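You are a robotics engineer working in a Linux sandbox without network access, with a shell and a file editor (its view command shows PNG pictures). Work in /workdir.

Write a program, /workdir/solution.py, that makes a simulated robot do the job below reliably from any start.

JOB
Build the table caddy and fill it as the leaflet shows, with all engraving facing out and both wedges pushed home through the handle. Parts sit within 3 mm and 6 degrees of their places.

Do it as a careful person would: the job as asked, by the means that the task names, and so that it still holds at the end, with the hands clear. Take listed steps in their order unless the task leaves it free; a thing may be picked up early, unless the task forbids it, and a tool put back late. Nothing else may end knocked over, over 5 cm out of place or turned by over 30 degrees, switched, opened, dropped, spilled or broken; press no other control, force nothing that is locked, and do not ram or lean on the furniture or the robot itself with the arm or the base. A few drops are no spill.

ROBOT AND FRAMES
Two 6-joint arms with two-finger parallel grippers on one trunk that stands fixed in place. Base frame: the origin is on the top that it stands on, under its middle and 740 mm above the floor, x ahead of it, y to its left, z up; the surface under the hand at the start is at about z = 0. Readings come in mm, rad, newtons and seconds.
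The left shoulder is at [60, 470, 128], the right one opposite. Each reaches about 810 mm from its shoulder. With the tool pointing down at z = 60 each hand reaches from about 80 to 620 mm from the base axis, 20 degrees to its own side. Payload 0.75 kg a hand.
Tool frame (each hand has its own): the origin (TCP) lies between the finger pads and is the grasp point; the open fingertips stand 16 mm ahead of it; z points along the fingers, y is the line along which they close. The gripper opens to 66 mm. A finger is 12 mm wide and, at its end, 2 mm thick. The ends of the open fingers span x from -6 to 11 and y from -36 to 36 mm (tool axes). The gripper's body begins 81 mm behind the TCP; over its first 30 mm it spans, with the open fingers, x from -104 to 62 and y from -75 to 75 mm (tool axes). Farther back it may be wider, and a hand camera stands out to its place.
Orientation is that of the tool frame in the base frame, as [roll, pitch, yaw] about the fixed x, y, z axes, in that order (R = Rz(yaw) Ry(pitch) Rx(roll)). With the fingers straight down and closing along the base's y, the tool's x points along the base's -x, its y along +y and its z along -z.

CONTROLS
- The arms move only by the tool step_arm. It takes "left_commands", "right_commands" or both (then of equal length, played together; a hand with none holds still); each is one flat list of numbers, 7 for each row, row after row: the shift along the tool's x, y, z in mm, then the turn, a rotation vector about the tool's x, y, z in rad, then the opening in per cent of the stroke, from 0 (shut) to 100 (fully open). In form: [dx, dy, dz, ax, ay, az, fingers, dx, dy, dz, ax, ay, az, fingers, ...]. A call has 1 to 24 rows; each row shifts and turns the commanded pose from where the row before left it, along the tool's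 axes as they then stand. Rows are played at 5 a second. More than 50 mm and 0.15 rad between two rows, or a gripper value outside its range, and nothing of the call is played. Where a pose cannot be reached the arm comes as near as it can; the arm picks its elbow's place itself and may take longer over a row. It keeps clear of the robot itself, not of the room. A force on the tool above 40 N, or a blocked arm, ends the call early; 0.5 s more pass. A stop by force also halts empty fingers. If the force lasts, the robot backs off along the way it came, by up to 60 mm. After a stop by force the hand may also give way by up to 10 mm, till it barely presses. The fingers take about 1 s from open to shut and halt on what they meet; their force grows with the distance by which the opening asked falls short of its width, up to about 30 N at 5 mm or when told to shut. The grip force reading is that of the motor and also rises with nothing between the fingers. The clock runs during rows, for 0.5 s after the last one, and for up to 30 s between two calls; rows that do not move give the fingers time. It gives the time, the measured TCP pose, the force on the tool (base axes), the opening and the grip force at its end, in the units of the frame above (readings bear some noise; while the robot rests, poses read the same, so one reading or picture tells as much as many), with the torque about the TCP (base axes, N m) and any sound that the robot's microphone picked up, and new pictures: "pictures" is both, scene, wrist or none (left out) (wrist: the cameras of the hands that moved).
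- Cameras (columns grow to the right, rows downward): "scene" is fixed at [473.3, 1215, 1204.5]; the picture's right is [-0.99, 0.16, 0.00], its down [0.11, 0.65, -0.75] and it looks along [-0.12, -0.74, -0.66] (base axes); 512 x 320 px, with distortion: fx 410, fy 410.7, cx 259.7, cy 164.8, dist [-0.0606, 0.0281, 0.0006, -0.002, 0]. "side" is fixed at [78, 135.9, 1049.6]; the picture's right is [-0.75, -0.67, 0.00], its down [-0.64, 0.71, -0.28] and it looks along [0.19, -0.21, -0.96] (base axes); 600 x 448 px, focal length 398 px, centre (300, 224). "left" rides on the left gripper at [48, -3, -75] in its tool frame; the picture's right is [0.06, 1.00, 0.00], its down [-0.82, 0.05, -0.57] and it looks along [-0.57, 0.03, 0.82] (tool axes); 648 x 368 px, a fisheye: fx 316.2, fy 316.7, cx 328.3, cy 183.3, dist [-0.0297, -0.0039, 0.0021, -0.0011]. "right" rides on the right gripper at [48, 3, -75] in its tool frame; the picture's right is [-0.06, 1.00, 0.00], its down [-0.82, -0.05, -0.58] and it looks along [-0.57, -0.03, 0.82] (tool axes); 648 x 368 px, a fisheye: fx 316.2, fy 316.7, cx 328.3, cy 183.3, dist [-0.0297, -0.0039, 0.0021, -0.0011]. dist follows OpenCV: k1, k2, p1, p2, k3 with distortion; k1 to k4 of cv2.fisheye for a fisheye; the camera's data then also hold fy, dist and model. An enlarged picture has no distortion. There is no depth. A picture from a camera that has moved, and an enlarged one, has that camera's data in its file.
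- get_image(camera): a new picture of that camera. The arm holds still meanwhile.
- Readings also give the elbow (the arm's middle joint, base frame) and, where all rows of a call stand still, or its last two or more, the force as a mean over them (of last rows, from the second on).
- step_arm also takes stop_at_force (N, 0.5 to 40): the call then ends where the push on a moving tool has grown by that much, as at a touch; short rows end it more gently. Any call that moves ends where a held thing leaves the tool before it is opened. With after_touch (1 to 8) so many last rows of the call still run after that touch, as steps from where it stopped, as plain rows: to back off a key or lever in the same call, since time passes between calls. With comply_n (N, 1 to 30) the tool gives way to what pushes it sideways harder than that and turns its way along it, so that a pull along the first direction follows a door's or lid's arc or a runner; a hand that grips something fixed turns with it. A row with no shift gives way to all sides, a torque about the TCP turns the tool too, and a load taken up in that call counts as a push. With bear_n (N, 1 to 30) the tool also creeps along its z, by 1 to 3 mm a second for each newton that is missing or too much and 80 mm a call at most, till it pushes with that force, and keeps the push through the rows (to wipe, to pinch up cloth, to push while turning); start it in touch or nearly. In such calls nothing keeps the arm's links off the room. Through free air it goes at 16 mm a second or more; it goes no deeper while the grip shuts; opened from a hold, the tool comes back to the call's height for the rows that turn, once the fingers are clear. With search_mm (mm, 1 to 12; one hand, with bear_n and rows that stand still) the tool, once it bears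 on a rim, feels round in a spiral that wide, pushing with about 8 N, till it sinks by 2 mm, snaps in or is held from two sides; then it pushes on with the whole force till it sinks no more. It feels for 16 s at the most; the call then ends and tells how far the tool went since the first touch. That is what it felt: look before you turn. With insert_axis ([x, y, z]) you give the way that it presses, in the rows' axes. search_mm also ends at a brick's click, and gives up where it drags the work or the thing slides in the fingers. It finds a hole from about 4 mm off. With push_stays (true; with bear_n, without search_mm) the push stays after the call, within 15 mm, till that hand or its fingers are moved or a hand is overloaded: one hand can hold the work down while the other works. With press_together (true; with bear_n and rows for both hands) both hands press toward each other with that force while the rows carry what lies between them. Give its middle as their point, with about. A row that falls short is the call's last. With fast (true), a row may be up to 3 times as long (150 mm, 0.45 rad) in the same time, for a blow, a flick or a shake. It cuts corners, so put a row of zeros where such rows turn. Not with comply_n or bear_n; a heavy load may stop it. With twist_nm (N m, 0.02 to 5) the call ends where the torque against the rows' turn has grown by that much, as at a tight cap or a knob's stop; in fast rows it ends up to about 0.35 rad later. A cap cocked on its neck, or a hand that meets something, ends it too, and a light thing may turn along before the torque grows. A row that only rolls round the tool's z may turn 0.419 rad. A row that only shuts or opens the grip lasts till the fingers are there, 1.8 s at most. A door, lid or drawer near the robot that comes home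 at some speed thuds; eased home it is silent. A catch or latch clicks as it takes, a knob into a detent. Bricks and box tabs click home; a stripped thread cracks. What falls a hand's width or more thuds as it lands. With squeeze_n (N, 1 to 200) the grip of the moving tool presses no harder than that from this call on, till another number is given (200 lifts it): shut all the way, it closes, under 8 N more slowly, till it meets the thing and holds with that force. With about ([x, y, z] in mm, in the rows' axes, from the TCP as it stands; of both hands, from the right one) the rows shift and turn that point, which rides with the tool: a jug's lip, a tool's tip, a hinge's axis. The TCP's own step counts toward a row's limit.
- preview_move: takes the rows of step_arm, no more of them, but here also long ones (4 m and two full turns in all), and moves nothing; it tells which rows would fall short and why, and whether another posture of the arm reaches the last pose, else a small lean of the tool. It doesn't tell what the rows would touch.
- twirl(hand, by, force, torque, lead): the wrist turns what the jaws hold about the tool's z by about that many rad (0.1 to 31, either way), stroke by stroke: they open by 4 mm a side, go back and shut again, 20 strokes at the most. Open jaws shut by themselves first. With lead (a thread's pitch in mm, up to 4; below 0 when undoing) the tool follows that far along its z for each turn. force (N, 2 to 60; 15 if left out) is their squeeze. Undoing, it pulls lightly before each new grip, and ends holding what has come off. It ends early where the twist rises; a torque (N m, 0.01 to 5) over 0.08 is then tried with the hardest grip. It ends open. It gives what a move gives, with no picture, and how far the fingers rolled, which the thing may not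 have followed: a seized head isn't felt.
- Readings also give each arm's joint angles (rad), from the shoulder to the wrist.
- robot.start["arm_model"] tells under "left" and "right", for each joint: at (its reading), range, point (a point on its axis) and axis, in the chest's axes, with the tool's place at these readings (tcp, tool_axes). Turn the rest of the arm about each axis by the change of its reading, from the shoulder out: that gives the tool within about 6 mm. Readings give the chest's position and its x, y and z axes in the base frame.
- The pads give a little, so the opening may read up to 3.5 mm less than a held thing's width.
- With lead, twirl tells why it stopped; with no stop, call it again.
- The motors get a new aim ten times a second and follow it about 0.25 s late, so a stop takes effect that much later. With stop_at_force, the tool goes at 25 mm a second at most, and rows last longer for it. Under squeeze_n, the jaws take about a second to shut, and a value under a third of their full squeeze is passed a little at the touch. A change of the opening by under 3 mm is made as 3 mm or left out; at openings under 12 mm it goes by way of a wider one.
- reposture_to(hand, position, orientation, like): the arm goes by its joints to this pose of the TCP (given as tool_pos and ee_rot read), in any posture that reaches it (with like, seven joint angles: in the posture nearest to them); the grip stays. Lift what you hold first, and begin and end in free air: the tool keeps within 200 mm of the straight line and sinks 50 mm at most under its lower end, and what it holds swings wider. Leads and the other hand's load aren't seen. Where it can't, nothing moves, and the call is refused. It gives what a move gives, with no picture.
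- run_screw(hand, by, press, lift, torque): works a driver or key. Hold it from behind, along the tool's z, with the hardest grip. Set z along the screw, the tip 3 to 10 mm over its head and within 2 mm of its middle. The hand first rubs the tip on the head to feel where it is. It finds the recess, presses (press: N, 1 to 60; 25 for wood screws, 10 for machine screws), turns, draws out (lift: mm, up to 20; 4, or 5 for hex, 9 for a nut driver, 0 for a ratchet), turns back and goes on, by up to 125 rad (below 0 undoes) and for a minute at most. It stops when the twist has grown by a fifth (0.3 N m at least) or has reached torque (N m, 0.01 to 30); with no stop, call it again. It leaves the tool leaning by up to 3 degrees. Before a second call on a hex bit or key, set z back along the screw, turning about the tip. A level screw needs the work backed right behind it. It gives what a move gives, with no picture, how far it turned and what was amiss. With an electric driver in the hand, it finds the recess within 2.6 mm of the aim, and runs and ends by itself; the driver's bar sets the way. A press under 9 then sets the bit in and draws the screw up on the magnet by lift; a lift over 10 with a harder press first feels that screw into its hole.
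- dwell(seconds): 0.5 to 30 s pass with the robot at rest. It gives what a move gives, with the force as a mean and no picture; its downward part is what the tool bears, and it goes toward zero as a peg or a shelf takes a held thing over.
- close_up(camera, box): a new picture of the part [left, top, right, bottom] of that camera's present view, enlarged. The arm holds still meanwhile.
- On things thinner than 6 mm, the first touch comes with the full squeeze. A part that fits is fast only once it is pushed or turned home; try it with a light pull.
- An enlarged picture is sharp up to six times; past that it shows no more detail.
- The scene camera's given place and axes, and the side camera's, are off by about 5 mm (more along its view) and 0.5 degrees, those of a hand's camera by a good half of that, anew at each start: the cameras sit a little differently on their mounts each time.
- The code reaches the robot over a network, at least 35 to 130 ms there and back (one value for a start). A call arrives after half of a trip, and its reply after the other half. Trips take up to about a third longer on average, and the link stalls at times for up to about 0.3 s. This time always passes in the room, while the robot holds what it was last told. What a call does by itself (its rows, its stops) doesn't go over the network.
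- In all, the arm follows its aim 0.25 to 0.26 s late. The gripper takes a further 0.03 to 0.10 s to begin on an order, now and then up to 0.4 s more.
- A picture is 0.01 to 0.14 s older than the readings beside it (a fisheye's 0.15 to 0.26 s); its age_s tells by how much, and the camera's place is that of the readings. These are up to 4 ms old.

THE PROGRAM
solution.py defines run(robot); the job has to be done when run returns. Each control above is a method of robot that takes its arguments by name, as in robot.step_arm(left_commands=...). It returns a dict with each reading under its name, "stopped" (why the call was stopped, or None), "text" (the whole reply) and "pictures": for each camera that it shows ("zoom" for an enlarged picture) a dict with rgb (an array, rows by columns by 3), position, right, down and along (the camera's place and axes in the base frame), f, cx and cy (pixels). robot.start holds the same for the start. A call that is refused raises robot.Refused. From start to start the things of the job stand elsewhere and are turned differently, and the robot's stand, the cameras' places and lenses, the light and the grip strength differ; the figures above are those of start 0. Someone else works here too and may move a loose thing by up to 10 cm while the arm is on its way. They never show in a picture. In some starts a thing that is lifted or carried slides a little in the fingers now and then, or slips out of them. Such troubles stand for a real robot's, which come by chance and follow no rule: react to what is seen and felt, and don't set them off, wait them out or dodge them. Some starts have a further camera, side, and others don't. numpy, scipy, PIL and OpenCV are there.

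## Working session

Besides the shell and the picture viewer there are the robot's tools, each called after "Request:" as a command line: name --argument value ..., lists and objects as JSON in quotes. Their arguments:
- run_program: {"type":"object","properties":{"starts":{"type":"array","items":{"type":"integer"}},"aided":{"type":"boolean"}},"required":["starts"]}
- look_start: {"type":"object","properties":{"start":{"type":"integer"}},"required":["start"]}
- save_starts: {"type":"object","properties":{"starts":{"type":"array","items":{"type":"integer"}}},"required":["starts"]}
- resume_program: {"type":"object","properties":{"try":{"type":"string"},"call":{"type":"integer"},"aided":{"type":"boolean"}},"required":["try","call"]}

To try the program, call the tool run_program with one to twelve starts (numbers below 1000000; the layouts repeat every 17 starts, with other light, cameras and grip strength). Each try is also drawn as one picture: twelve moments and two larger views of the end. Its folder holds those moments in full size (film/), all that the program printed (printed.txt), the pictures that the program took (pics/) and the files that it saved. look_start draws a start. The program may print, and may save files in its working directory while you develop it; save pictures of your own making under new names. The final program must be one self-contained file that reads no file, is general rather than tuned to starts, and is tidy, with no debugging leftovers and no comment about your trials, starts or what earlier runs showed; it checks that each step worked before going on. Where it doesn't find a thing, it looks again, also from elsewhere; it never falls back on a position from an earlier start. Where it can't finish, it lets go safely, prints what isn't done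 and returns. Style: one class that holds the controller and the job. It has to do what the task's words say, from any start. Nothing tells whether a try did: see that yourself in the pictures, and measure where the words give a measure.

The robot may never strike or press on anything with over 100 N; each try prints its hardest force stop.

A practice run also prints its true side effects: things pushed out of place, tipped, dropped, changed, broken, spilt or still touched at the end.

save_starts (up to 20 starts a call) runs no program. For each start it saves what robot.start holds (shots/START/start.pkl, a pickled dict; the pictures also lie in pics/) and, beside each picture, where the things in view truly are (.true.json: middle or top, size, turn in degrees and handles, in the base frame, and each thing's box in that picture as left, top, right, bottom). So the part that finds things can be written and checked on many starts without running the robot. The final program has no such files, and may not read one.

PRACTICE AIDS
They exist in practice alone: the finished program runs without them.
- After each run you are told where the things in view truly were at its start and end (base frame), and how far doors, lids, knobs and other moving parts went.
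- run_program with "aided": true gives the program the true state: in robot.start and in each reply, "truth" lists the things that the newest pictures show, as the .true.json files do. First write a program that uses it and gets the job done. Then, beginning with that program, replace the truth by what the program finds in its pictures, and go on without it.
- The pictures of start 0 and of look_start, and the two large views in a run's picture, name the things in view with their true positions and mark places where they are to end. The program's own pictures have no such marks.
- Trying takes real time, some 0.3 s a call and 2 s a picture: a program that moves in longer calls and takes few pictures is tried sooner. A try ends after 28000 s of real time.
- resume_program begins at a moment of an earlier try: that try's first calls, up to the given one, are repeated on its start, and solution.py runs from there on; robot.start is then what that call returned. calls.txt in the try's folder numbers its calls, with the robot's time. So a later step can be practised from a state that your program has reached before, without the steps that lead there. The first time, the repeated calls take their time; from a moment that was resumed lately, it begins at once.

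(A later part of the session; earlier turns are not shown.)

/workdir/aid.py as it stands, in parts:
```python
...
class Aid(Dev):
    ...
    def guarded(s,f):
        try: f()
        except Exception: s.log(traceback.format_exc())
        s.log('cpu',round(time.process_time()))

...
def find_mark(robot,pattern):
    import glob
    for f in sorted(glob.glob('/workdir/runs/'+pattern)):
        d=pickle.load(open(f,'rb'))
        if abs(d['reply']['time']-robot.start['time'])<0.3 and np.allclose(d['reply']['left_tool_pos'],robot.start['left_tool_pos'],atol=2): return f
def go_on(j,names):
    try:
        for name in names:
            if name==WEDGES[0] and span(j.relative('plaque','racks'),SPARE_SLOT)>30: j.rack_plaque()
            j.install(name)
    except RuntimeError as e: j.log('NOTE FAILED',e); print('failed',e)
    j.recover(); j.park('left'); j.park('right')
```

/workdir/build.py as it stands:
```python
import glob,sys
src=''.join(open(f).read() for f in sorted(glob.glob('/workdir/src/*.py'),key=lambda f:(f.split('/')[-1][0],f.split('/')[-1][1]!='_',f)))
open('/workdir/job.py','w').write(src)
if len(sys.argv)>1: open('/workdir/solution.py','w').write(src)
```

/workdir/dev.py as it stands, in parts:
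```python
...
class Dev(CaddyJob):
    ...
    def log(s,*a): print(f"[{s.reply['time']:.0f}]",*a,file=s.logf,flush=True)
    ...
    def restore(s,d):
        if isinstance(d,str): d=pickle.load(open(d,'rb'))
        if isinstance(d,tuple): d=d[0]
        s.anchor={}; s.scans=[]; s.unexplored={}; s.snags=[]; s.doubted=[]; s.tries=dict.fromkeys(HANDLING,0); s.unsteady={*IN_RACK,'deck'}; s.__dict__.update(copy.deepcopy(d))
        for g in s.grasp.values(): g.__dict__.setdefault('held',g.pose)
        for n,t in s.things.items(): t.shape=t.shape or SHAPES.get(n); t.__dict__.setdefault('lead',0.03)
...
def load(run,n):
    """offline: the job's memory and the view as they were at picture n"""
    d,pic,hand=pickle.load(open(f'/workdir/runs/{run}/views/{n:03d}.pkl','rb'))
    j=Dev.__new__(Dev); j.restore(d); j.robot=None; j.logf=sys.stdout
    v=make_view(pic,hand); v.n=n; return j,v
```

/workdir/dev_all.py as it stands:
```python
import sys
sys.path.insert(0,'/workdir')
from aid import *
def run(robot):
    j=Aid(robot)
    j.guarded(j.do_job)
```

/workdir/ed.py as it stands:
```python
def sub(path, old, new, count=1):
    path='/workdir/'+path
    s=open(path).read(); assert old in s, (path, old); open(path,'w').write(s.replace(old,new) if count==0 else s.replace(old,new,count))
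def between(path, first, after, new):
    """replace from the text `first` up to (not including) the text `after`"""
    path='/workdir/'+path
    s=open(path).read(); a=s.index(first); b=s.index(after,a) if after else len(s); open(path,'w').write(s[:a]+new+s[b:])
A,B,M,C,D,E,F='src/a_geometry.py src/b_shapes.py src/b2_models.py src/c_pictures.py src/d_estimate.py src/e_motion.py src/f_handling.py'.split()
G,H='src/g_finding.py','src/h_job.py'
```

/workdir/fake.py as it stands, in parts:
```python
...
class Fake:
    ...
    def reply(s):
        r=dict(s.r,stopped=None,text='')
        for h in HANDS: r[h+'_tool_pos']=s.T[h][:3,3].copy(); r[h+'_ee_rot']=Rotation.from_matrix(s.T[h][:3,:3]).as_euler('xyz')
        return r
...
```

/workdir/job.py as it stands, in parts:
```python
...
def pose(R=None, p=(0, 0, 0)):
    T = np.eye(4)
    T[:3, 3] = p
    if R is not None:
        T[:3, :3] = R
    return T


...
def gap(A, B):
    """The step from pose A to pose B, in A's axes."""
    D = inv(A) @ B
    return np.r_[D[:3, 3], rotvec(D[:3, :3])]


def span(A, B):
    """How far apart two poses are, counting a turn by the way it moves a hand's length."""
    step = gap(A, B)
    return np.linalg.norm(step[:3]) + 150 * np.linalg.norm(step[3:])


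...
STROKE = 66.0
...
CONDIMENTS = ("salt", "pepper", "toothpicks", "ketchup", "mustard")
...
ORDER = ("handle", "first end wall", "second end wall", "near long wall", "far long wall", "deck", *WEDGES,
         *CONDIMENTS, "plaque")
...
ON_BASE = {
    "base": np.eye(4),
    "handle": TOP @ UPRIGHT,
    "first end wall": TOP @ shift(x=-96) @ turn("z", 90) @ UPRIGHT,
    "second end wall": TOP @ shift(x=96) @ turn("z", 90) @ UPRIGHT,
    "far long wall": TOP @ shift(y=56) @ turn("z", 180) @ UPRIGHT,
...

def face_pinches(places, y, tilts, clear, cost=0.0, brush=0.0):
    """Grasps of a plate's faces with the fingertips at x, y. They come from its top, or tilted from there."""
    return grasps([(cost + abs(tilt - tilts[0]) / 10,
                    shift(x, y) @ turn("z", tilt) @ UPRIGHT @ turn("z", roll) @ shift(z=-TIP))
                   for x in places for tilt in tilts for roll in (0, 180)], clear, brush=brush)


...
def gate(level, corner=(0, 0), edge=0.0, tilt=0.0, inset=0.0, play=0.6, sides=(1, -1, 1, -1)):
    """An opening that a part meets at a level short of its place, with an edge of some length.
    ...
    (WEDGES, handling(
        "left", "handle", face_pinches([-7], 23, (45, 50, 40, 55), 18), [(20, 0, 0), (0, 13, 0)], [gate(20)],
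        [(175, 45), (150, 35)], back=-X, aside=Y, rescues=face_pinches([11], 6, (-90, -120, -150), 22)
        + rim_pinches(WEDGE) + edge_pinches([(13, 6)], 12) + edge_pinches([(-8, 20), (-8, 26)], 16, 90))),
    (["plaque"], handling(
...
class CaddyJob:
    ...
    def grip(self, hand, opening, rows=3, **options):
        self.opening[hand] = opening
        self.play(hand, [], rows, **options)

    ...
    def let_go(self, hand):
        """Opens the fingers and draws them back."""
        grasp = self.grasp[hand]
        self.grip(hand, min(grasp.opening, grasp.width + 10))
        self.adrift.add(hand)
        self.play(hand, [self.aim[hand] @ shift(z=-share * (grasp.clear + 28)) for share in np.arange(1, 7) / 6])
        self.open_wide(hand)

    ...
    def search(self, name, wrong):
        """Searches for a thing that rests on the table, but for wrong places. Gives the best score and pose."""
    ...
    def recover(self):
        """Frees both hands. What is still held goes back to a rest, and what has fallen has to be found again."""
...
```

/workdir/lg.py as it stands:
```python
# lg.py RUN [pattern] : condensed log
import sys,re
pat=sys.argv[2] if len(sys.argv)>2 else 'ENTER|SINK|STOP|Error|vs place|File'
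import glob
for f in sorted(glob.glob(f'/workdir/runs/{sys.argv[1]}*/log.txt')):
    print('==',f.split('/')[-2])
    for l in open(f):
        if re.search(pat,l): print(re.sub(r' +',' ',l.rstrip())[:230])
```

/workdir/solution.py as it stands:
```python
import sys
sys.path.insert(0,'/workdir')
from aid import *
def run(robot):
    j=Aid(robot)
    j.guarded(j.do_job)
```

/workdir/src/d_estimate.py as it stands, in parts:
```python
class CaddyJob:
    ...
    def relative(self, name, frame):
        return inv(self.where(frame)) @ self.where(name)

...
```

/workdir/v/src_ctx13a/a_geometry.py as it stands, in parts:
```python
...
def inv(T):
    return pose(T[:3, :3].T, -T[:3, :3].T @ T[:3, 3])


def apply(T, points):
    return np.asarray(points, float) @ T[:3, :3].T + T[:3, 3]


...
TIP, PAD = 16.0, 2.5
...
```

View /workdir/v/a.png

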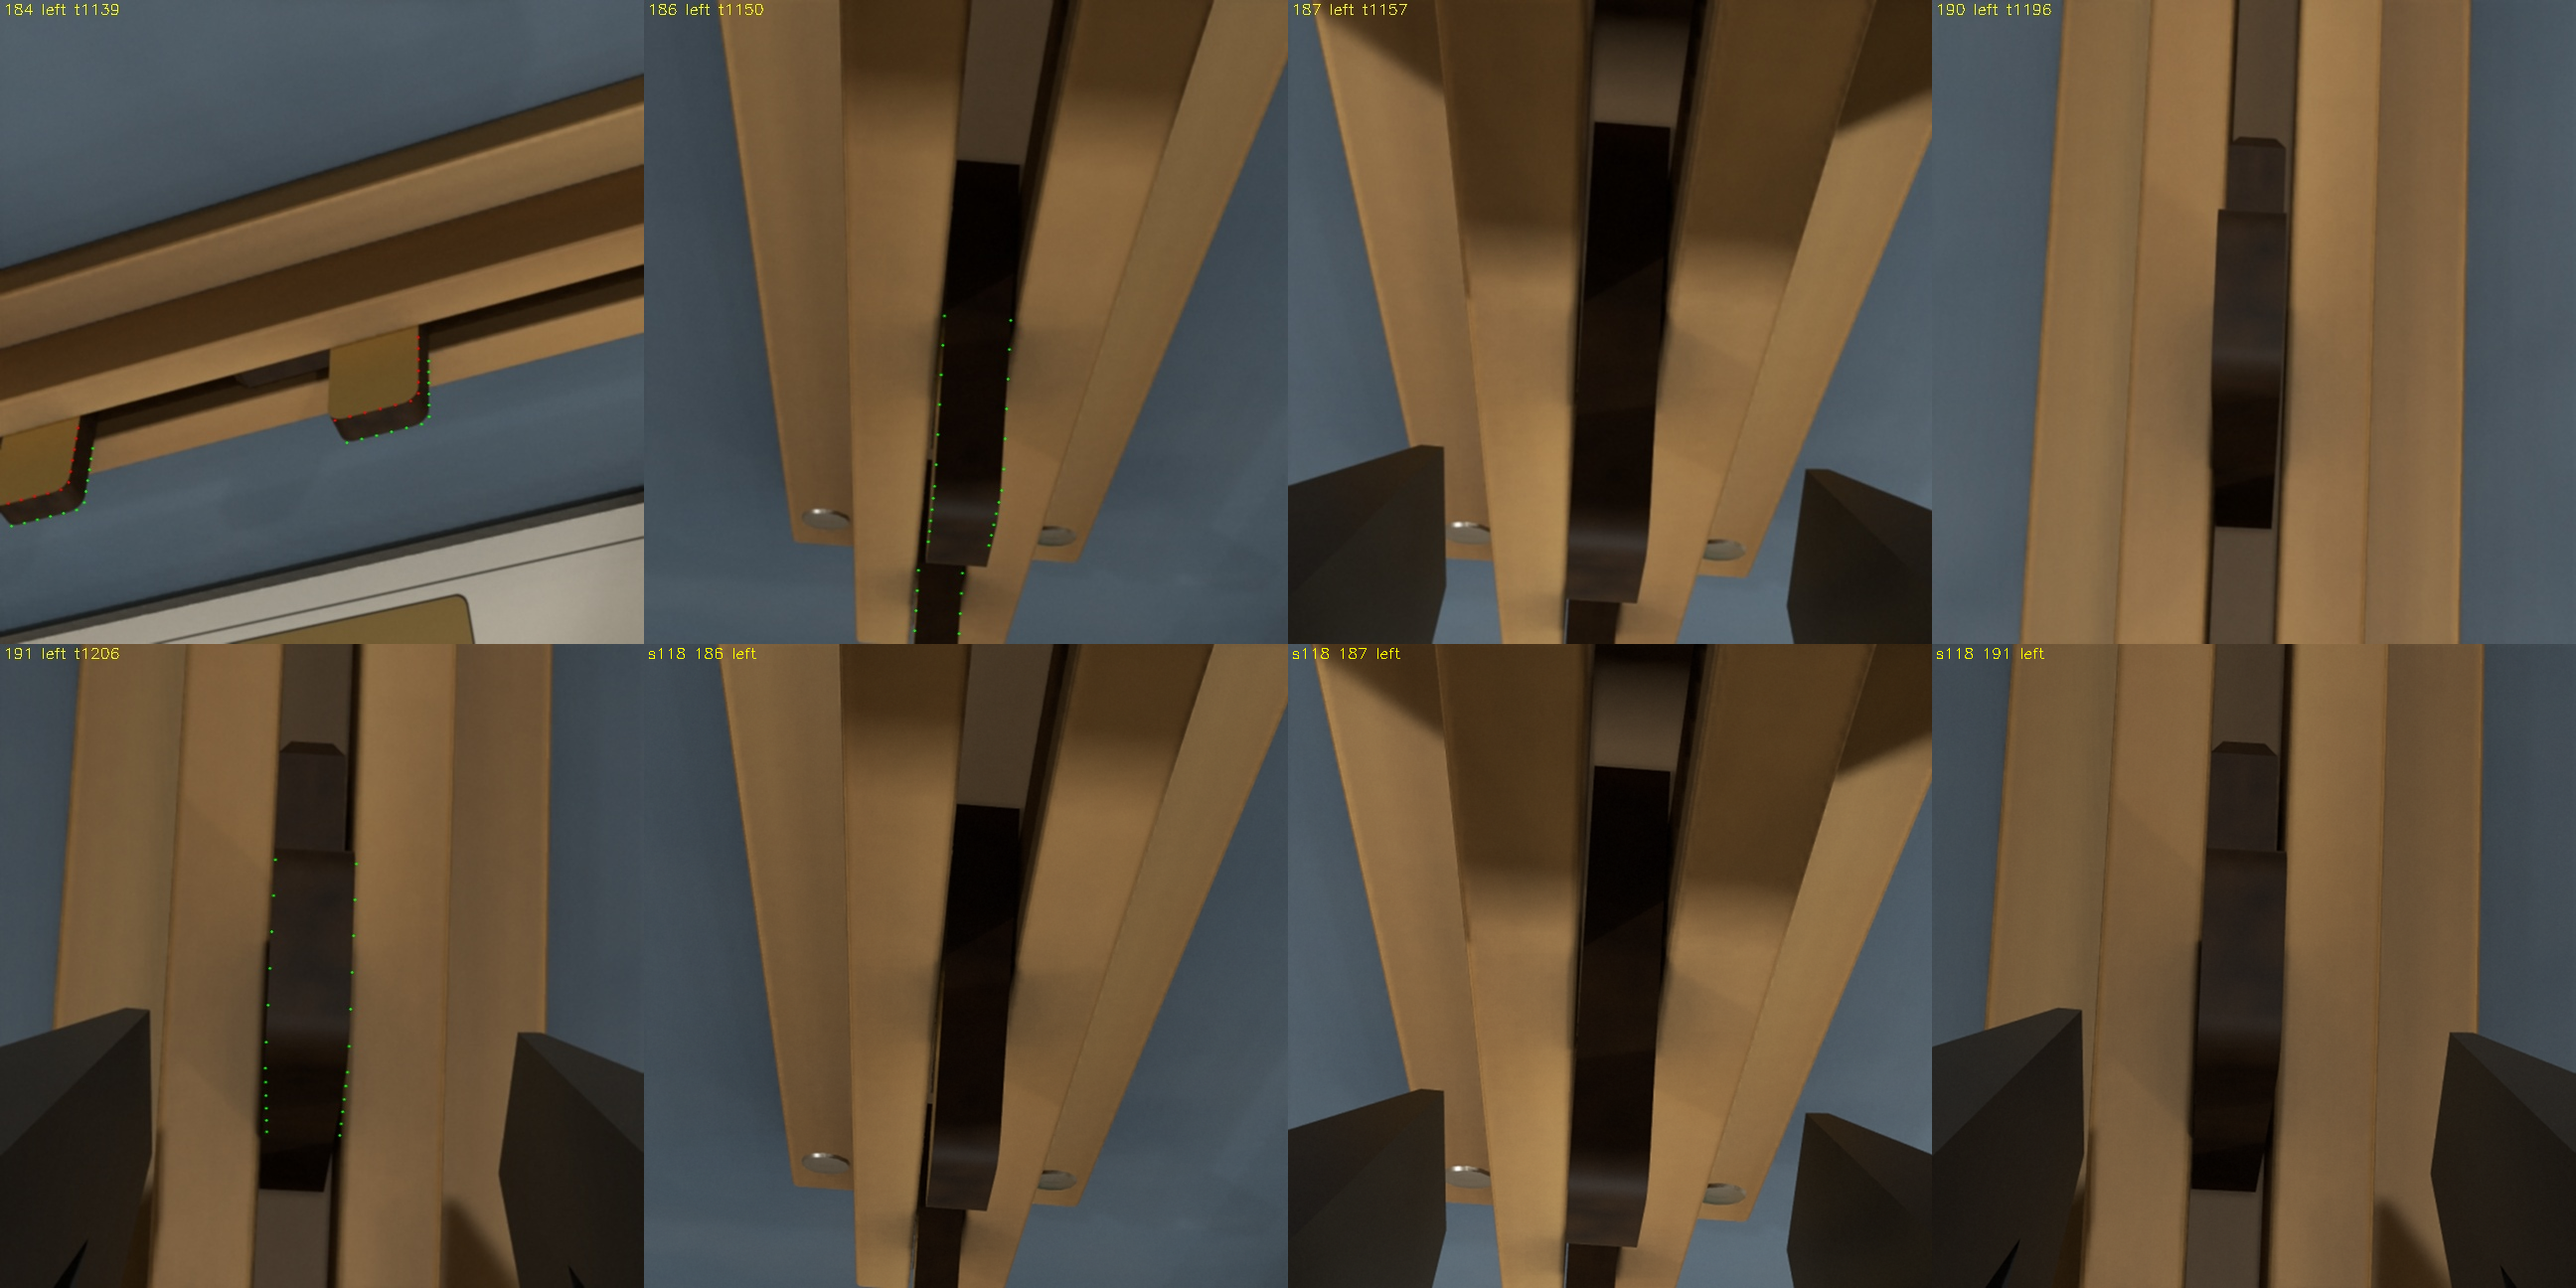

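```bash
cd /workdir && sed -n 598,606p runs/061_start118/calls.txt | cut -c1-420; grep -n "def gripper" -A28 src/*.py | cut -c1-170; grep -n "^PAD\|TIP\b.*=\|^STROKE" src/a_geometry.py
```

```text
598 1154.2 s step_arm
599 1157.0 s step_arm
600 1157.1 s close_up
601 1158.6 s step_arm
602 1160.1 s step_arm
603 1161.3 s step_arm
604 1162.8 s step_arm
605 1163.6 s reposture_to
606 1165.4 s step_arm
src/a_geometry.py:233:def gripper(tool, opening):
src/a_geometry.py-234-    """The (pose, solids) pairs of a gripper, the fingers first."""
src/a_geometry.py-235-    return [(tool @ np.diag([1.0, side, 1, 1]) @ shift(y=opening / 2), [FINGER]) for side in (1, -1)] + [(tool, PALM)]
src/a_geometry.py-236-
src/a_geometry.py-237-
src/a_geometry.py-238-@functools.lru_cache
src/a_geometry.py-239-def empty_gripper(opening):
src/a_geometry.py-240-    return gather(gripper(np.eye(4), opening))
src/a_geometry.py-241-
src/a_geometry.py-242-
src/a_geometry.py-243-def links(hand, q):
src/a_geometry.py-244-    frames = arm_frames(hand, q)
src/a_geometry.py-245-    return [(frames[1], UPPER_ARM), (frames[2], LOWER_ARM)]
src/a_geometry.py-246-
src/a_geometry.py-247-
184:STROKE = 66.0
185:TIP, PAD = 16.0, 2.5
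```

```bash
cd /workdir && sed -n 186,232p src/a_geometry.py | cut -c1-160; cat > t26.py <<'E'
from dev import *
import glob
out=[]
for f in sorted(glob.glob('runs/0[4-6][0-9]_*/mark_held_*wedge.pkl')):
    j=Dev.__new__(Dev); j.restore(f)
    name=os.path.basename(f)[10:-4].replace('_',' ')
    if j.things[name].parent!='left': continue
    g=j.grasp['left']
    if abs(apply(g.pose,[PAD,0,TIP])[1]-23)>0.1: continue
    T=inv(j.things[name].pose)   # tool in wedge frame
    tip=apply(T,[PAD,0,TIP]); c=apply(T,np.array([[-6,0,TIP],[11,0,TIP]]))
    out.append((*tip[:2],c[:,1].min()))
out=np.array(out); print(len(out),out.mean(0),out.std(0),out.min(0),out.max(0)); print(np.sort(out[:,2]).round(1))
E
python3 t26.py
```

```text
FINGER = solid([*corners(-3.5, 8.5, 0, 2, TIP, TIP), *corners(-26, 32, 5, 29, -40, -58)], 4.0)
PALM = [block(-22, 27, -75, 75, -96, -76), block(-20, 25, -48, 48, -76, -56),
        block(-108, -55, -27, 27, -137, -86), block(42, 64, -13, 13, -98, -76),
        block(-60, 27, -35, 35, -205, -96, step=20)]
UPPER_ARM = [block(-35, 80, -45, 45, 60, 335, step=40)]
LOWER_ARM = [block(-32, 32, -38, 38, -30, FOREARM + 25, step=25)]


def arm_frames(hand, q):
    """The frames of the six joints and of the tool."""
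    frames, T = [], pose(None, SHOULDER[hand])
    for angle, axis, link in zip(q, (2, 1, 1, 2, 1, 2), (0, 0, ELBOW, (0, 0, FOREARM), 0, 0)):
        T = T @ pose(rot(np.eye(3)[axis] * angle), link)
        frames.append(T)
    return frames + [T @ shift(z=TOOL)]


def arm_joints(hand, T):
    """The joint angles for a tool pose, with the elbow up and the wrist bent forward."""
    x, y, z = T[:3, 3] - TOOL * T[:3, 2] - SHOULDER[hand]
    upper, crook = np.linalg.norm(ELBOW), np.arctan2(ELBOW[0], ELBOW[2])
    cosine = (x * x + y * y + z * z - upper ** 2 - FOREARM ** 2) / (2 * upper * FOREARM)
    bend = np.arccos(np.clip(cosine, -1, 1))
    waist = np.arctan2(y, x)
    lean = (np.arctan2(np.hypot(x, y), z) - crook
            - np.arctan2(FOREARM * np.sin(bend), upper + FOREARM * np.cos(bend)))
    M = (rot((0, 0, waist)) @ rot((0, lean + bend + crook, 0))).T @ T[:3, :3]
    return np.array([waist, lean, bend + crook, np.arctan2(M[1, 2], M[0, 2]),
                     np.arccos(np.clip(M[2, 2], -1, 1)), np.arctan2(M[2, 1], -M[2, 0])])


def joint_twists(frames):
    """The tool's twist about the base's origin for a turn of each joint."""
    axes = np.array([T[:3, k] for T, k in zip(frames, (2, 1, 1, 2, 1, 2))])
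    return np.vstack([np.cross([T[:3, 3] for T in frames[:6]], axes).T, axes.T])


def joint_loads(frames, twists):
    """The moment of the arm's weight about each joint, in kg m."""
    masses = np.array([apply(frames[1], ELBOW / 2), apply(frames[2], (0, 0, FOREARM / 2)),
                       apply(frames[6], (-10, 0, -110))])
    rise = twists[2] + masses[:, 1:2] * twists[3] - masses[:, 0:1] * twists[4]
    carried = np.array([[1, 1, 0, 0, 0, 0], [1, 1, 1, 0, 0, 0], [1, 1, 1, 1, 1, 1]])
    return -0.8 * (rise * carried).sum(0) / 1000

Traceback (most recent call last):
  File "/workdir/t26.py", line 5, in <module>
    j=Dev.__new__(Dev); j.restore(f)
                        ~~~~~~~~~^^^
  File "/workdir/dev.py", line 31, in restore
    for g in s.grasp.values(): g.__dict__.setdefault('held',g.pose)
             ^^^^^^^
AttributeError: 'Dev' object has no attribute 'grasp'. Did you mean: 'grip'?
```

```bash
cd /workdir && sed -i "s#runs/0\[4-6\]\[0-9\]_\*#runs/0[4-6][0-9]_*#; s/    j=Dev.__new__(Dev); j.restore(f)/    j=Dev.__new__(Dev)\n    try: j.restore(f)\n    except Exception: continue/" t26.py && python3 t26.py; du -sh runs; df -h . | tail -1
```

```text
51 [-6.66 22.56 16.61] [1.19 1.35 1.35] [-11.17  16.4   10.46] [-4.17 24.25 18.24]
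[10.5 11.4 15.2 15.3 15.7 15.8 15.8 15.9 15.9 16.  16.  16.  16.  16.1 16.1 16.2 16.3 16.4 16.5 16.6 16.8 16.8 16.9 16.9 17.  17.  17.  17.1 17.1 17.2 17.2 17.3 17.3
 17.3 17.3 17.3 17.3 17.4 17.4 17.4 17.4 17.5 17.5 17.5 17.6 17.7 17.7 17.7 17.7 17.8 18.2]
40G	runs
/dev/vda        252G   43G   39G  53% /
```

```bash
cd /workdir && cat > t26.py <<'E'
from dev import *
import glob,re
out=[]
for f in sorted(glob.glob('runs/0[4-6][0-9]_*/log.txt')):
    L=open(f).read().split('\n'); d=os.path.dirname(f)
    for i,l in enumerate(L):
        m=re.search(r'MARK held_(\w+)_wedge',l)
        if not m: continue
        name=m[1]+' wedge'
        ns=[int(k[1]) for x in L[i:i+25] if (k:=re.search(r'fit (\d+) ',x))]
        if len(set(ns))<5: continue
        n=sorted(set(ns))[4]
        try: j,v=load(d[5:],n)
        except Exception: continue
        if j.things[name].parent!='left': continue
        g=j.grasp['left']
        if abs(apply(g.pose,[PAD,0,TIP])[1]-23)>0.1: continue
        T=j.relative('left',name); tip=apply(T,[PAD,0,TIP]); c=apply(T,np.array([[-3.5,0,TIP],[8.5,0,TIP]]))
        out.append((*tip[:2],c[:,1].min())); print(d[5:],name[:3],tip[:2].round(1),c[:,1].min().round(1),'roll',int(g.pose[0,0]>0),np.degrees(gap(g.pose,T)[3:]).round(1))
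out=np.array(out); print(len(out),out.mean(0),out.std(0),out.min(0),out.max(0))
E
python3 t26.py
```

```text
041_start34 sec [-6.2 21.5] 17.4 roll 0 [-1.2  2.7 -0.5]
041_start34 fir [-8.  22.8] 18.8 roll 0 [-1.4  2.6  0.4]
041_start36 sec [-7.7 24.3] 20.1 roll 0 [-0.8  0.8 -0.1]
041_start36 fir [-8.4 22.1] 18.0 roll 0 [-0.8  2.6  0.7]
041_start38 sec [-8.3 22.5] 18.4 roll 0 [-0.8  2.  -0.5]
041_start38 fir [-8.7 22.4] 18.4 roll 0 [-0.9  2.7 -0.3]
041_start39 sec [-7.1 21.2] 17.0 roll 0 [-0.4  1.2  0.1]
041_start39 fir [-7.3 22.5] 18.5 roll 0 [-1.8  3.6  0.4]
041_start40 sec [-6.4 24.7] 20.7 roll 0 [-1.4  2.6 -0.1]
041_start40 fir [-6.7 24. ] 20.0 roll 0 [-1.5  3.1  0.4]
041_start43 sec [-7.8 24.2] 20.3 roll 0 [-0.7  0.3  0.3]
041_start43 fir [-6.9 23.9] 20.4 roll 0 [-1.4  3.3  0.1]
043_start34 sec [-10.8  17.1] 12.9 roll 0 [-0.3  1.4 -0.2]
043_start34 fir [-12.   15.4] 11.3 roll 0 [-0.4  1.1 -0.1]
045_start35 sec [-7.7 24.6] 20.5 roll 0 [-0.7  0.8 -0.3]
045_start35 fir [-7.8 24.2] 20.2 roll 0 [-1.   2.8 -0.5]
045_start37 sec [-6.8 21.5] 17.5 roll 0 [-1.   3.  -0.2]
045_start37 fir [-6.1 23.5] 19.4 roll 0 [-0.8  2.1 -0.3]
045_start41 sec [-7.9 21.8] 17.7 roll 0 [-0.7  1.9  0.3]
045_start41 fir [-7.3 23.1] 19.0 roll 0 [-1.4  1.8  0. ]
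045_start57 sec [-6.2 24. ] 20.0 roll 0 [-0.5  3.1 -0.3]
045_start57 fir [-6.7 22.7] 18.7 roll 0 [-1.   3.1 -0.3]
045_start61 sec [-8.3 25.8] 21.6 roll 0 [-0.8 -0.  -0.4]
045_start61 fir [-7.7 22.8] 18.8 roll 0 [-1.1  3.2 -0.1]
046_start48 sec [-7.9 21.1] 17.0 roll 0 [-0.7  2.4 -0.1]
046_start48 fir [-7.  23.7] 20.0 roll 0 [-0.8  2.4 -0.1]
046_start50 sec [-8.  21.4] 17.4 roll 0 [-1.   2.8 -0.2]
046_start50 fir [-7.8 21.3] 17.3 roll 0 [-0.9  2.3  0. ]
046_start62 sec [-6.4 23.5] 19.4 roll 0 [-1.   1.2 -0.2]
046_start62 fir [-9.2 21.3] 17.2 roll 0 [-0.5  1.8 -0.9]
046_start63 sec [-7.6 23.4] 19.3 roll 0 [-1.   2.4 -0.5]
046_start63 fir [-8.3 25.2] 21.1 roll 0 [-0.4  2.5 -0.6]
046_start66 sec [-7.8 23.7] 19.6 roll 0 [-0.6  1.5 -0.4]
046_start66 fir [-8.8 23.6] 19.5 roll 0 [-0.4  2.4 -0.1]
047_start71 fir [-6.3 22.7] 18.5 roll 1 [ 0.  0. -0.]
047_start76 sec [-8.4 23.3] 19.1 roll 0 [-0.6  0.5 -0.7]
047_start79 fir [-7.5 22.6] 18.6 roll 0 [-1.   2.6 -0.2]
061_start111 sec [-6.6 23.3] 19.3 roll 0 [-1.5  2.9  0.2]
061_start111 fir [-7.  23.3] 19.3 roll 0 [-1.8  3.  -0.2]
061_start112 sec [-6.7 24.2] 20.2 roll 0 [-1.1  2.3 -0.3]
061_start112 fir [-7.3 23.7] 19.7 roll 0 [-1.2  3.9 -0.5]
061_start116 sec [-7.8 24. ] 19.8 roll 0 [-0.9  1.2 -0.3]
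061_start116 fir [-7.7 23.5] 19.9 roll 0 [-1.3  3.8 -0.4]
061_start117 sec [-7.6 26. ] 21.9 roll 0 [-0.4  2.5 -0.1]
061_start117 fir [-6.4 23.8] 19.8 roll 0 [-1.5  3.2 -0.2]
061_start118 sec [-8.5 21.5] 17.4 roll 1 [ 0.1 -2.7 -0.5]
061_start119 sec [-5.9 23.5] 19.4 roll 0 [-1.6  1.4 -0. ]
061_start119 fir [-7.1 20.8] 16.8 roll 0 [-1.   3.3 -0.1]
48 [-7.6  22.86 18.82] [1.12 1.84 1.87] [-12.01  15.44  11.28] [-5.93 25.98 21.92]
```

```bash
cd /workdir && cp -r src v/src_ctx14a && cat > e1.py <<'E'
from ed import *
sub(F,'''        self.grip(hand, min(grasp.opening, grasp.width + 10))
''','''        self.grip(hand, np.clip(self.reply[hand + "_opening"] + 5, min(grasp.opening, grasp.width + 10), STROKE))
''')
sub(M,'''def face_pinches(places, y, tilts, clear, cost=0.0, brush=0.0):''','''def face_pinches(places, y, tilts, clear, cost=0.0, brush=0.0, room=18):''')
sub(M,'''for roll in (0, 180)], clear, brush=brush)''','''for roll in (0, 180)], clear, room=room, brush=brush)''')
sub(M,'''        "left", "handle", face_pinches([-7], 23, (45, 50, 40, 55), 18), [(20, 0, 0), (0, 13, 0)], [gate(20)],
        [(175, 45), (150, 35)], back=-X, aside=Y, rescues=face_pinches([11], 6, (-90, -120, -150), 22)
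''','''        "left", "handle", face_pinches([-7], 24, (45, 50, 40, 55), 18, room=11), [(20, 0, 0), (0, 13, 0)],
        [gate(20)], [(175, 45), (150, 35)], back=-X, aside=Y, rescues=face_pinches([11], 6, (-90, -120, -150), 22)
''')
E
python3 e1.py && python3 build.py && cat > dev_res2.py <<'E'
import sys,re
sys.path.insert(0,'/workdir')
from aid import *
def run(robot):
    f=find_mark(robot,'0[5-9]*/mark_*.pkl')
    j=Aid(robot,f); j.log('resumed',f)
    left=[n for n in ORDER if not (j.things[n].parent=='base' and span(j.relative(n,'base'),ON_BASE[n])<(12 if n not in CONDIMENTS else 999))]
    left=left[:int(open('/workdir/res_n').read())]
    j.guarded(lambda: (j.recover(),go_on(j,left)))
E
echo 1 > res_n; cp dev_res2.py solution.py; awk 'length>120' job.py
```

```text
(no output)
```

Request:
resume_program --try "061_start118" --call 670 --aided true

```text
start 118: the program ran to its end; ended at 1402 s after 68 calls; force stops 4, the hardest at 45 N; side effects: none; picture: runs/062_start118/film.png
truly, at the start (base frame, mm): caddy base middle [250.0, 21.0, 5.0], turned 173.0 degrees; caddy end wall middle [240.0, 245.0, 40.0], turned -90.0 degrees; engraved caddy wall middle [350.0, 245.0, 37.0], turned -90.0 degrees; caddy end wall middle [295.0, 245.0, 40.0], turned -90.0 degrees; engraved caddy wall middle [405.0, 245.0, 37.0], turned -90.0 degrees; caddy handle middle [460.0, 245.0, 75.0], turned -90.0 degrees; ketchup bottle middle [644.0, -406.0, 73.0], turned -172.0 degrees; mustard bottle middle [374.0, -105.0, 73.0], turned -151.0 degrees; salt shaker middle [371.0, -502.0, 44.0], turned -122.0 degrees; pepper shaker middle [159.0, -96.0, 44.0], turned 144.0 degrees; toothpick dispenser middle [466.0, -256.0, 44.0], turned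 34.0 degrees; caddy deck middle [315.0, -290.0, 23.0], turned -90.0 degrees; caddy wedge middle [445.0, -37.0, 24.0], turned -90.0 degrees; caddy wedge middle [445.0, -102.0, 24.0], turned -90.0 degrees; menu plaque middle [445.0, 50.0, 64.0], turned -90.0 degrees; caddy leaflet middle [614.0, 10.0, 133.0], turned -90.0 degrees
truly, at the end (base frame, mm): caddy base middle [230.0, 8.0, 5.0], turned -176.0 degrees; caddy end wall middle [326.0, 15.0, 34.0], turned -86.0 degrees; engraved caddy wall middle [235.0, -48.0, 31.0], turned 4.0 degrees; caddy end wall middle [135.0, 1.0, 34.0], turned -86.0 degrees; engraved caddy wall middle [226.0, 64.0, 31.0], turned -176.0 degrees; caddy handle middle [231.0, 8.0, 69.0], turned 4.0 degrees; ketchup bottle middle [644.0, -406.0, 73.0], turned -172.0 degrees; mustard bottle middle [536.0, -344.0, 73.0], turned 171.0 degrees; salt shaker middle [371.0, -502.0, 44.0], turned -122.0 degrees; pepper shaker middle [494.0, -465.0, 44.0], turned 72.0 degrees; toothpick dispenser middle [466.0, -256.0, 44.0], turned 34.0 degrees; caddy deck middle [231.0, 8.0, 63.0], turned -176.0 degrees; caddy wedge middle [207.0, 7.0, 82.0], turned -85.0 degrees; caddy wedge middle [255.0, 10.0, 82.0], turned -85.0 degrees; menu plaque middle [405.0, 265.0, 64.0], turned -90.0 degrees
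```

```bash
cd /workdir && python3 lg.py 062 'NOTE|STOP|SEIZED|HOME|ENTER|SINK|fit 2' | head -30; cp dev_all.py solution.py
```

```text
== 062_start118
[1287] fit 208 left rough {'first wedge': (0.94, 24)} 0.14s
[1291] fit 209 left rough {'base': (0.99, 83), 'handle': (0.91, 61), 'second wedge': (1.0, 14), 'deck': (0.91, 348)} 0.26s
[1296] fit 210 left rough {'first wedge': (0.96, 24)} 0.02s
[1306] fit 211 left rough {'first wedge': (0.96, 24)} 0.02s
[1309] SEIZED left first wedge opening 4.4
[1326] fit 212 left rough {'first wedge': (0.75, 16), 'deck': (0.94, 181)} 0.28s
[1326] fit 213 right rough {'handle': (0.97, 60), 'first wedge': (0.88, 47), 'second wedge': (0.81, 23), 'deck': (0.96, 368)} 0.24s
[1330] fit 214 left {'first wedge': (0.87, 16), 'deck': (0.95, 173)} 0.06s
[1330] fit 215 right {'base': (1.0, 19), 'handle': (0.93, 14), 'first wedge': (0.89, 44), 'second wedge': (0.76, 27), 'deck': (0.94, 401)} 0.09s
[1330] fit 215 right rough {'base': (1.0, 17), 'handle': (0.86, 14), 'first wedge': (0.89, 44), 'second wedge': (0.75, 26), 'deck': (0.94, 401)} 0.27s
[1348] fit 216 left {'first wedge': (1.0, 16), 'deck': (0.95, 141)} 0.06s
[1348] fit 217 right {'handle': (0.93, 14), 'first wedge': (1.0, 30), 'second wedge': (0.76, 27), 'deck': (0.94, 364)} 0.13s
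[1348] fit 217 right rough {'handle': (0.93, 14), 'first wedge': (1.0, 30), 'second wedge': (0.75, 26), 'deck': (0.94, 364)} 0.36s
[1363] fit 218 left {'first wedge': (1.0, 16), 'deck': (0.96, 145)} 0.09s
[1363] fit 219 right {'handle': (0.93, 14), 'first wedge': (1.0, 28), 'second wedge': (0.76, 27), 'deck': (0.94, 358)} 0.11s
[1363] fit 219 right rough {'handle': (0.93, 14), 'first wedge': (1.0, 28), 'second wedge': (0.75, 26), 'deck': (0.94, 358)} 0.32s
[1367] fit 220 left {'first wedge': (1.0, 16), 'deck': (0.96, 147)} 0.10s
[1367] fit 221 right {'handle': (0.83, 112), 'first wedge': (1.0, 28), 'second wedge': (0.76, 28), 'deck': (0.94, 358)} 0.09s
[1367] fit 221 right rough {'handle': (0.83, 112), 'first wedge': (1.0, 28), 'second wedge': (0.76, 28), 'deck': (0.94, 358)} 0.25s
[1371] fit 222 left rough {'first wedge': (1.0, 16), 'deck': (0.99, 167)} 0.19s
[1371] fit 223 right rough {'handle': (0.0, 14), 'first wedge': (1.0, 22), 'second wedge': (0.69, 28), 'deck': (0.94, 317)} 0.23s
[1371] fit 223 right rough {'handle': (0.0, 14), 'first wedge': (1.0, 22), 'second wedge': (0.69, 26), 'deck': (0.94, 317)} 0.14s
[1371] fit 223 right rough {'first wedge': (1.0, 22), 'second wedge': (0.64, 28), 'deck': (0.94, 317)} 0.14s
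[1371] ENTER first wedge 20 -0.0 True [ 0.1 -4. -0.5 -0. -4.1 -0.4] F [-2.7, 5.3, -1.1]
[1373] fit 224 left rough {'first wedge': (1.0, 16), 'deck': (0.92, 132)} 0.22s
[1373] fit 225 right rough {'handle': (0.0, 14), 'first wedge': (0.93, 30), 'second wedge': (0.69, 28), 'deck': (0.94, 313)} 0.31s
[1373] fit 225 right rough {'handle': (0.0, 14), 'first wedge': (0.93, 30), 'second wedge': (0.7, 27), 'deck': (0.94, 313)} 0.21s
[1373] fit 225 right rough {'first wedge': (0.93, 30), 'second wedge': (0.69, 28), 'deck': (0.94, 313)} 0.19s
[1373] SINK first wedge 14 True [-0.6 -1.4 -1. -0.6 -1.5 -0.8] F [-2.6, 3.8, -0.6] base [ 232. 11. -175.]
```

Request:
run_program --starts '[120,121,122,123,124,125]' --aided true

```text
start 120: the program ran to its end; ended at 1888 s after 1008 calls; force stops 0; side effects: none; picture: runs/063_start120/film.png
truly, at the start (base frame, mm): caddy base middle [211.0, 57.0, 5.0], turned -91.0 degrees; caddy end wall middle [190.0, 295.0, 40.0], turned -90.0 degrees; engraved caddy wall middle [300.0, 295.0, 37.0], turned -90.0 degrees; caddy end wall middle [245.0, 295.0, 40.0], turned -90.0 degrees; engraved caddy wall middle [355.0, 295.0, 37.0], turned -90.0 degrees; caddy handle middle [410.0, 295.0, 75.0], turned -90.0 degrees; ketchup bottle middle [502.0, -330.0, 73.0], turned -72.0 degrees; mustard bottle middle [496.0, -191.0, 73.0], turned 78.0 degrees; salt shaker middle [458.0, -467.0, 44.0], turned -108.0 degrees; pepper shaker middle [393.0, -265.0, 44.0], turned -115.0 degrees; toothpick dispenser middle [105.0, -142.0, 44.0], turned -102.0 degrees; caddy deck middle [265.0, -240.0, 23.0], turned -90.0 degrees; caddy wedge middle [395.0, 13.0, 24.0], turned -90.0 degrees; caddy wedge middle [395.0, -52.0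, 24.0], turned -90.0 degrees; menu plaque middle [395.0, 100.0, 64.0], turned -90.0 degrees; caddy leaflet middle [549.0, 89.0, 133.0], turned -90.0 degrees
truly, at the end (base frame, mm): caddy base middle [221.0, 17.0, 5.0], turned -179.0 degrees; caddy end wall middle [317.0, 18.0, 34.0], turned -89.0 degrees; engraved caddy wall middle [222.0, -39.0, 31.0], turned 1.0 degrees; caddy end wall middle [125.0, 15.0, 34.0], turned -89.0 degrees; engraved caddy wall middle [221.0, 73.0, 31.0], turned -179.0 degrees; caddy handle middle [221.0, 17.0, 69.0], turned 1.0 degrees; ketchup bottle middle [287.0, -11.0, 84.0], turned 30.0 degrees; mustard bottle middle [156.0, -12.0, 84.0], turned 24.0 degrees; salt shaker middle [288.0, 45.0, 55.0], turned -77.0 degrees; pepper shaker middle [156.0, 43.0, 55.0], turned -13.0 degrees; toothpick dispenser middle [221.0, -19.0, 54.0], turned -46.0 degrees; caddy deck middle [221.0, 17.0, 63.0], turned -179.0 degrees; caddy wedge middle [197.0, 17.0, 82.0], turned -89.0 degrees; caddy wedge middle [245.0, 18.0, 82.0], turned -89.0 degrees; menu plaque middle [220.0, 64.0, 67.0], turned -179.0 degrees; caddy leaflet middle [549.0, 89.0, 133.0], turned -90.0 degrees

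start 121: the program ran to its end; ended at 2147 s after 1146 calls; force stops 0; side effects: none; picture: runs/063_start121/film.png
truly, at the start (base frame, mm): caddy base middle [246.0, -108.0, 5.0], turned 177.0 degrees; caddy end wall middle [240.0, 245.0, 40.0], turned -90.0 degrees; engraved caddy wall middle [350.0, 245.0, 37.0], turned -90.0 degrees; caddy end wall middle [295.0, 245.0, 40.0], turned -90.0 degrees; engraved caddy wall middle [405.0, 245.0, 37.0], turned -90.0 degrees; caddy handle middle [460.0, 245.0, 75.0], turned -90.0 degrees; ketchup bottle middle [427.0, -200.0, 73.0], turned 3.0 degrees; mustard bottle middle [447.0, -294.0, 73.0], turned -135.0 degrees; salt shaker middle [198.0, -488.0, 44.0], turned 79.0 degrees; pepper shaker middle [519.0, -356.0, 44.0], turned -3.0 degrees; toothpick dispenser middle [553.0, -485.0, 44.0], turned -138.0 degrees; caddy deck middle [261.0, -254.0, 22.0], turned -103.0 degrees; caddy wedge middle [445.0, -37.0, 24.0], turned -90.0 degrees; caddy wedge middle [445.0, -102.0, 24.0], turned -90.0 degrees; menu plaque middle [445.0, 50.0, 64.0], turned -90.0 degrees; caddy leaflet middle [609.0, 30.0, 133.0], turned -89.0 degrees
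truly, at the end (base frame, mm): caddy base middle [222.0, 18.0, 5.0], turned -178.0 degrees; caddy end wall middle [318.0, 22.0, 34.0], turned -88.0 degrees; engraved caddy wall middle [225.0, -38.0, 31.0], turned 2.0 degrees; caddy end wall middle [126.0, 14.0, 34.0], turned -88.0 degrees; engraved caddy wall middle [220.0, 74.0, 31.0], turned -178.0 degrees; caddy handle middle [222.0, 18.0, 69.0], turned 2.0 degrees; ketchup bottle middle [290.0, -6.0, 84.0], turned 78.0 degrees; mustard bottle middle [158.0, -12.0, 84.0], turned -90.0 degrees; salt shaker middle [288.0, 50.0, 55.0], turned 127.0 degrees; pepper shaker middle [156.0, 43.0, 55.0], turned 143.0 degrees; toothpick dispenser middle [224.0, -17.0, 54.0], turned -42.0 degrees; caddy deck middle [222.0, 19.0, 63.0], turned -178.0 degrees; caddy wedge middle [198.0, 19.0, 82.0], turned -88.0 degrees; caddy wedge middle [246.0, 21.0, 82.0], turned -88.0 degrees; menu plaque middle [219.0, 66.0, 67.0], turned -178.0 degrees

start 122: the program ran to its end; ended at 2572 s after 1384 calls; force stops 0; side effects: none; picture: runs/063_start122/film.png
truly, at the start (base frame, mm): caddy base middle [194.0, -79.0, 5.0], turned -29.0 degrees; caddy end wall middle [190.0, 195.0, 40.0], turned -90.0 degrees; engraved caddy wall middle [300.0, 195.0, 37.0], turned -90.0 degrees; caddy end wall middle [245.0, 195.0, 40.0], turned -90.0 degrees; engraved caddy wall middle [355.0, 195.0, 37.0], turned -90.0 degrees; caddy handle middle [410.0, 195.0, 75.0], turned -90.0 degrees; ketchup bottle middle [201.0, -594.0, 73.0], turned -132.0 degrees; mustard bottle middle [383.0, -552.0, 73.0], turned 131.0 degrees; salt shaker middle [566.0, -514.0, 44.0], turned 27.0 degrees; pepper shaker middle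 [414.0, -239.0, 44.0], turned 66.0 degrees; toothpick dispenser middle [531.0, -310.0, 44.0], turned -9.0 degrees; caddy deck middle [265.0, -340.0, 23.0], turned -90.0 degrees; caddy wedge middle [395.0, -87.0, 24.0], turned -90.0 degrees; caddy wedge middle [395.0, -152.0, 24.0], turned -90.0 degrees; menu plaque middle [395.0, 0.0, 64.0], turned -90.0 degrees; caddy leaflet middle [559.0, -31.0, 133.0], turned -89.0 degrees
truly, at the end (base frame, mm): caddy base middle [215.0, 11.0, 5.0], turned -4.0 degrees; caddy end wall middle [310.0, 4.0, 34.0], turned -94.0 degrees; engraved caddy wall middle [210.0, -45.0, 31.0], turned -4.0 degrees; caddy end wall middle [119.0, 18.0, 34.0], turned -94.0 degrees; engraved caddy wall middle [219.0, 67.0, 31.0], turned 176.0 degrees; caddy handle middle [214.0, 11.0, 69.0], turned -4.0 degrees; ketchup bottle middle [279.0, -24.0, 84.0], turned -59.0 degrees; mustard bottle middle [147.0, -13.0, 84.0], turned -168.0 degrees; salt shaker middle [283.0, 33.0, 55.0], turned 63.0 degrees; pepper shaker middle [152.0, 43.0, 55.0], turned 151.0 degrees; toothpick dispenser middle [213.0, -27.0, 54.0], turned -65.0 degrees; caddy deck middle [214.0, 11.0, 63.0], turned 176.0 degrees; caddy wedge middle [191.0, 15.0, 82.0], turned -94.0 degrees; caddy wedge middle [238.0, 10.0, 82.0], turned -94.0 degrees; menu plaque middle [217.0, 57.0, 67.0], turned 176.0 degrees

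start 123: the program ran to its end; ended at 2820 s after 1622 calls; force stops 0; side effects: none; picture: runs/063_start123/film.png
truly, at the start (base frame, mm): caddy base middle [196.0, 42.0, 5.0], turned -44.0 degrees; caddy end wall middle [240.0, 245.0, 40.0], turned -90.0 degrees; engraved caddy wall middle [350.0, 245.0, 37.0], turned -90.0 degrees; caddy end wall middle [295.0, 245.0, 40.0], turned -90.0 degrees; engraved caddy wall middle [405.0, 245.0, 37.0], turned -90.0 degrees; caddy handle middle [460.0, 245.0, 75.0], turned -90.0 degrees; ketchup bottle middle [431.0, -167.0, 73.0], turned 90.0 degrees; mustard bottle middle [441.0, -569.0, 73.0], turned -69.0 degrees; salt shaker middle [469.0, -442.0, 44.0], turned 102.0 degrees; pepper shaker middle [592.0, -287.0, 44.0], turned 18.0 degrees; toothpick dispenser middle [239.0, -550.0, 44.0], turned -49.0 degrees; caddy deck middle [315.0, -290.0, 23.0], turned -90.0 degrees; caddy wedge middle [445.0, -102.0, 24.0], turned -90.0 degrees; menu plaque middle [445.0, 50.0, 64.0], turned -90.0 degrees; caddy leaflet middle [601.0, 2.0, 133.0], turned -94.0 degrees
truly, at the end (base frame, mm): caddy base middle [201.0, 20.0, 5.0], turned 2.0 degrees; caddy end wall middle [296.0, 23.0, 34.0], turned -88.0 degrees; engraved caddy wall middle [203.0, -36.0, 31.0], turned 2.0 degrees; caddy end wall middle [105.0, 15.0, 34.0], turned -88.0 degrees; engraved caddy wall middle [198.0, 76.0, 31.0], turned -178.0 degrees; caddy handle middle [200.0, 20.0, 69.0], turned 2.0 degrees; ketchup bottle middle [268.0, -7.0, 84.0], turned 165.0 degrees; mustard bottle middle [135.0, -12.0, 84.0], turned 93.0 degrees; salt shaker middle [266.0, 51.0, 55.0], turned 147.0 degrees; pepper shaker middle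 [133.0, 43.0, 55.0], turned -136.0 degrees; toothpick dispenser middle [201.0, -17.0, 54.0], turned 56.0 degrees; caddy deck middle [200.0, 19.0, 63.0], turned -178.0 degrees; caddy wedge middle [176.0, 19.0, 82.0], turned -87.0 degrees; caddy wedge middle [224.0, 21.0, 82.0], turned -87.0 degrees; menu plaque middle [198.0, 66.0, 67.0], turned -178.0 degrees

start 124: the program ran to its end; ended at 2091 s after 1112 calls; force stops 0; side effects: none; picture: runs/063_start124/film.png
truly, at the start (base frame, mm): caddy base middle [150.0, -31.0, 5.0], turned 93.0 degrees; caddy end wall middle [240.0, 245.0, 40.0], turned -90.0 degrees; engraved caddy wall middle [350.0, 245.0, 37.0], turned -90.0 degrees; caddy end wall middle [295.0, 245.0, 40.0], turned -90.0 degrees; engraved caddy wall middle [405.0, 245.0, 37.0], turned -90.0 degrees; caddy handle middle [460.0, 245.0, 75.0], turned -90.0 degrees; ketchup bottle middle [584.0, -405.0, 73.0], turned 20.0 degrees; mustard bottle middle [277.0, 60.0, 73.0], turned 72.0 degrees; salt shaker middle [546.0, -254.0, 44.0], turned 37.0 degrees; pepper shaker middle [423.0, -436.0, 44.0], turned -69.0 degrees; toothpick dispenser middle [276.0, -485.0, 44.0], turned 117.0 degrees; caddy deck middle [315.0, -290.0, 23.0], turned -90.0 degrees; caddy wedge middle [445.0, -37.0, 24.0], turned -90.0 degrees; caddy wedge middle [445.0, -102.0, 24.0], turned -90.0 degrees; menu plaque middle [445.0, 50.0, 64.0], turned -90.0 degrees; caddy leaflet middle [608.0, 6.0, 133.0], turned -92.0 degrees
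truly, at the end (base frame, mm): caddy base middle [213.0, 10.0, 5.0], turned 179.0 degrees; caddy end wall middle [309.0, 9.0, 34.0], turned -91.0 degrees; engraved caddy wall middle [212.0, -46.0, 31.0], turned -1.0 degrees; caddy end wall middle [117.0, 11.0, 34.0], turned -91.0 degrees; engraved caddy wall middle [214.0, 66.0, 31.0], turned 179.0 degrees; caddy handle middle [213.0, 10.0, 69.0], turned -1.0 degrees; ketchup bottle middle [279.0, -18.0, 84.0], turned 125.0 degrees; mustard bottle middle [147.0, -16.0, 84.0], turned 71.0 degrees; salt shaker middle [279.0, 37.0, 55.0], turned -21.0 degrees; pepper shaker middle [147.0, 40.0, 55.0], turned 64.0 degrees; toothpick dispenser middle [212.0, -25.0, 54.0], turned -161.0 degrees; caddy deck middle [213.0, 10.0, 63.0], turned 179.0 degrees; caddy wedge middle [189.0, 11.0, 82.0], turned -90.0 degrees; caddy wedge middle [237.0, 11.0, 82.0], turned -90.0 degrees; menu plaque middle [213.0, 57.0, 67.0], turned 179.0 degrees

start 125: the program ran to its end; ended at 2047 s after 1111 calls; force stops 0; side effects: none; picture: runs/063_start125/film.png
truly, at the start (base frame, mm): caddy base middle [195.0, -42.0, 5.0], turned -95.0 degrees; caddy end wall middle [240.0, 245.0, 40.0], turned -90.0 degrees; engraved caddy wall middle [350.0, 245.0, 37.0], turned -90.0 degrees; caddy end wall middle [295.0, 245.0, 40.0], turned -90.0 degrees; engraved caddy wall middle [405.0, 245.0, 37.0], turned -90.0 degrees; caddy handle middle [460.0, 245.0, 75.0], turned -90.0 degrees; ketchup bottle middle [337.0, 15.0, 73.0], turned 16.0 degrees; mustard bottle middle [365.0, 97.0, 73.0], turned 63.0 degrees; salt shaker middle [209.0, -469.0, 44.0], turned 28.0 degrees; pepper shaker middle [490.0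, -248.0, 44.0], turned 155.0 degrees; toothpick dispenser middle [349.0, -578.0, 44.0], turned -80.0 degrees; caddy deck middle [315.0, -290.0, 23.0], turned -90.0 degrees; caddy wedge middle [445.0, -37.0, 24.0], turned -90.0 degrees; caddy wedge middle [445.0, -102.0, 24.0], turned -90.0 degrees; menu plaque middle [445.0, 50.0, 64.0], turned -90.0 degrees; caddy leaflet middle [607.0, 18.0, 133.0], turned -92.0 degrees
truly, at the end (base frame, mm): caddy base middle [227.0, 17.0, 5.0], turned -180.0 degrees; caddy end wall middle [323.0, 17.0, 34.0], turned -90.0 degrees; engraved caddy wall middle [227.0, -39.0, 31.0], turned 0.0 degrees; caddy end wall middle [131.0, 16.0, 34.0], turned -90.0 degrees; engraved caddy wall middle [227.0, 73.0, 31.0], turned -180.0 degrees; caddy handle middle [227.0, 17.0, 69.0], turned 0.0 degrees; ketchup bottle middle [295.0, -11.0, 84.0], turned -141.0 degrees; mustard bottle middle [163.0, -12.0, 84.0], turned 62.0 degrees; salt shaker middle [294.0, 44.0, 55.0], turned 59.0 degrees; pepper shaker middle [163.0, 44.0, 55.0], turned -54.0 degrees; toothpick dispenser middle [229.0, -19.0, 54.0], turned 109.0 degrees; caddy deck middle [228.0, 17.0, 63.0], turned -180.0 degrees; caddy wedge middle [203.0, 19.0, 82.0], turned -90.0 degrees; caddy wedge middle [251.0, 18.0, 82.0], turned -90.0 degrees; menu plaque middle [228.0, 64.0, 67.0], turned -180.0 degrees
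```

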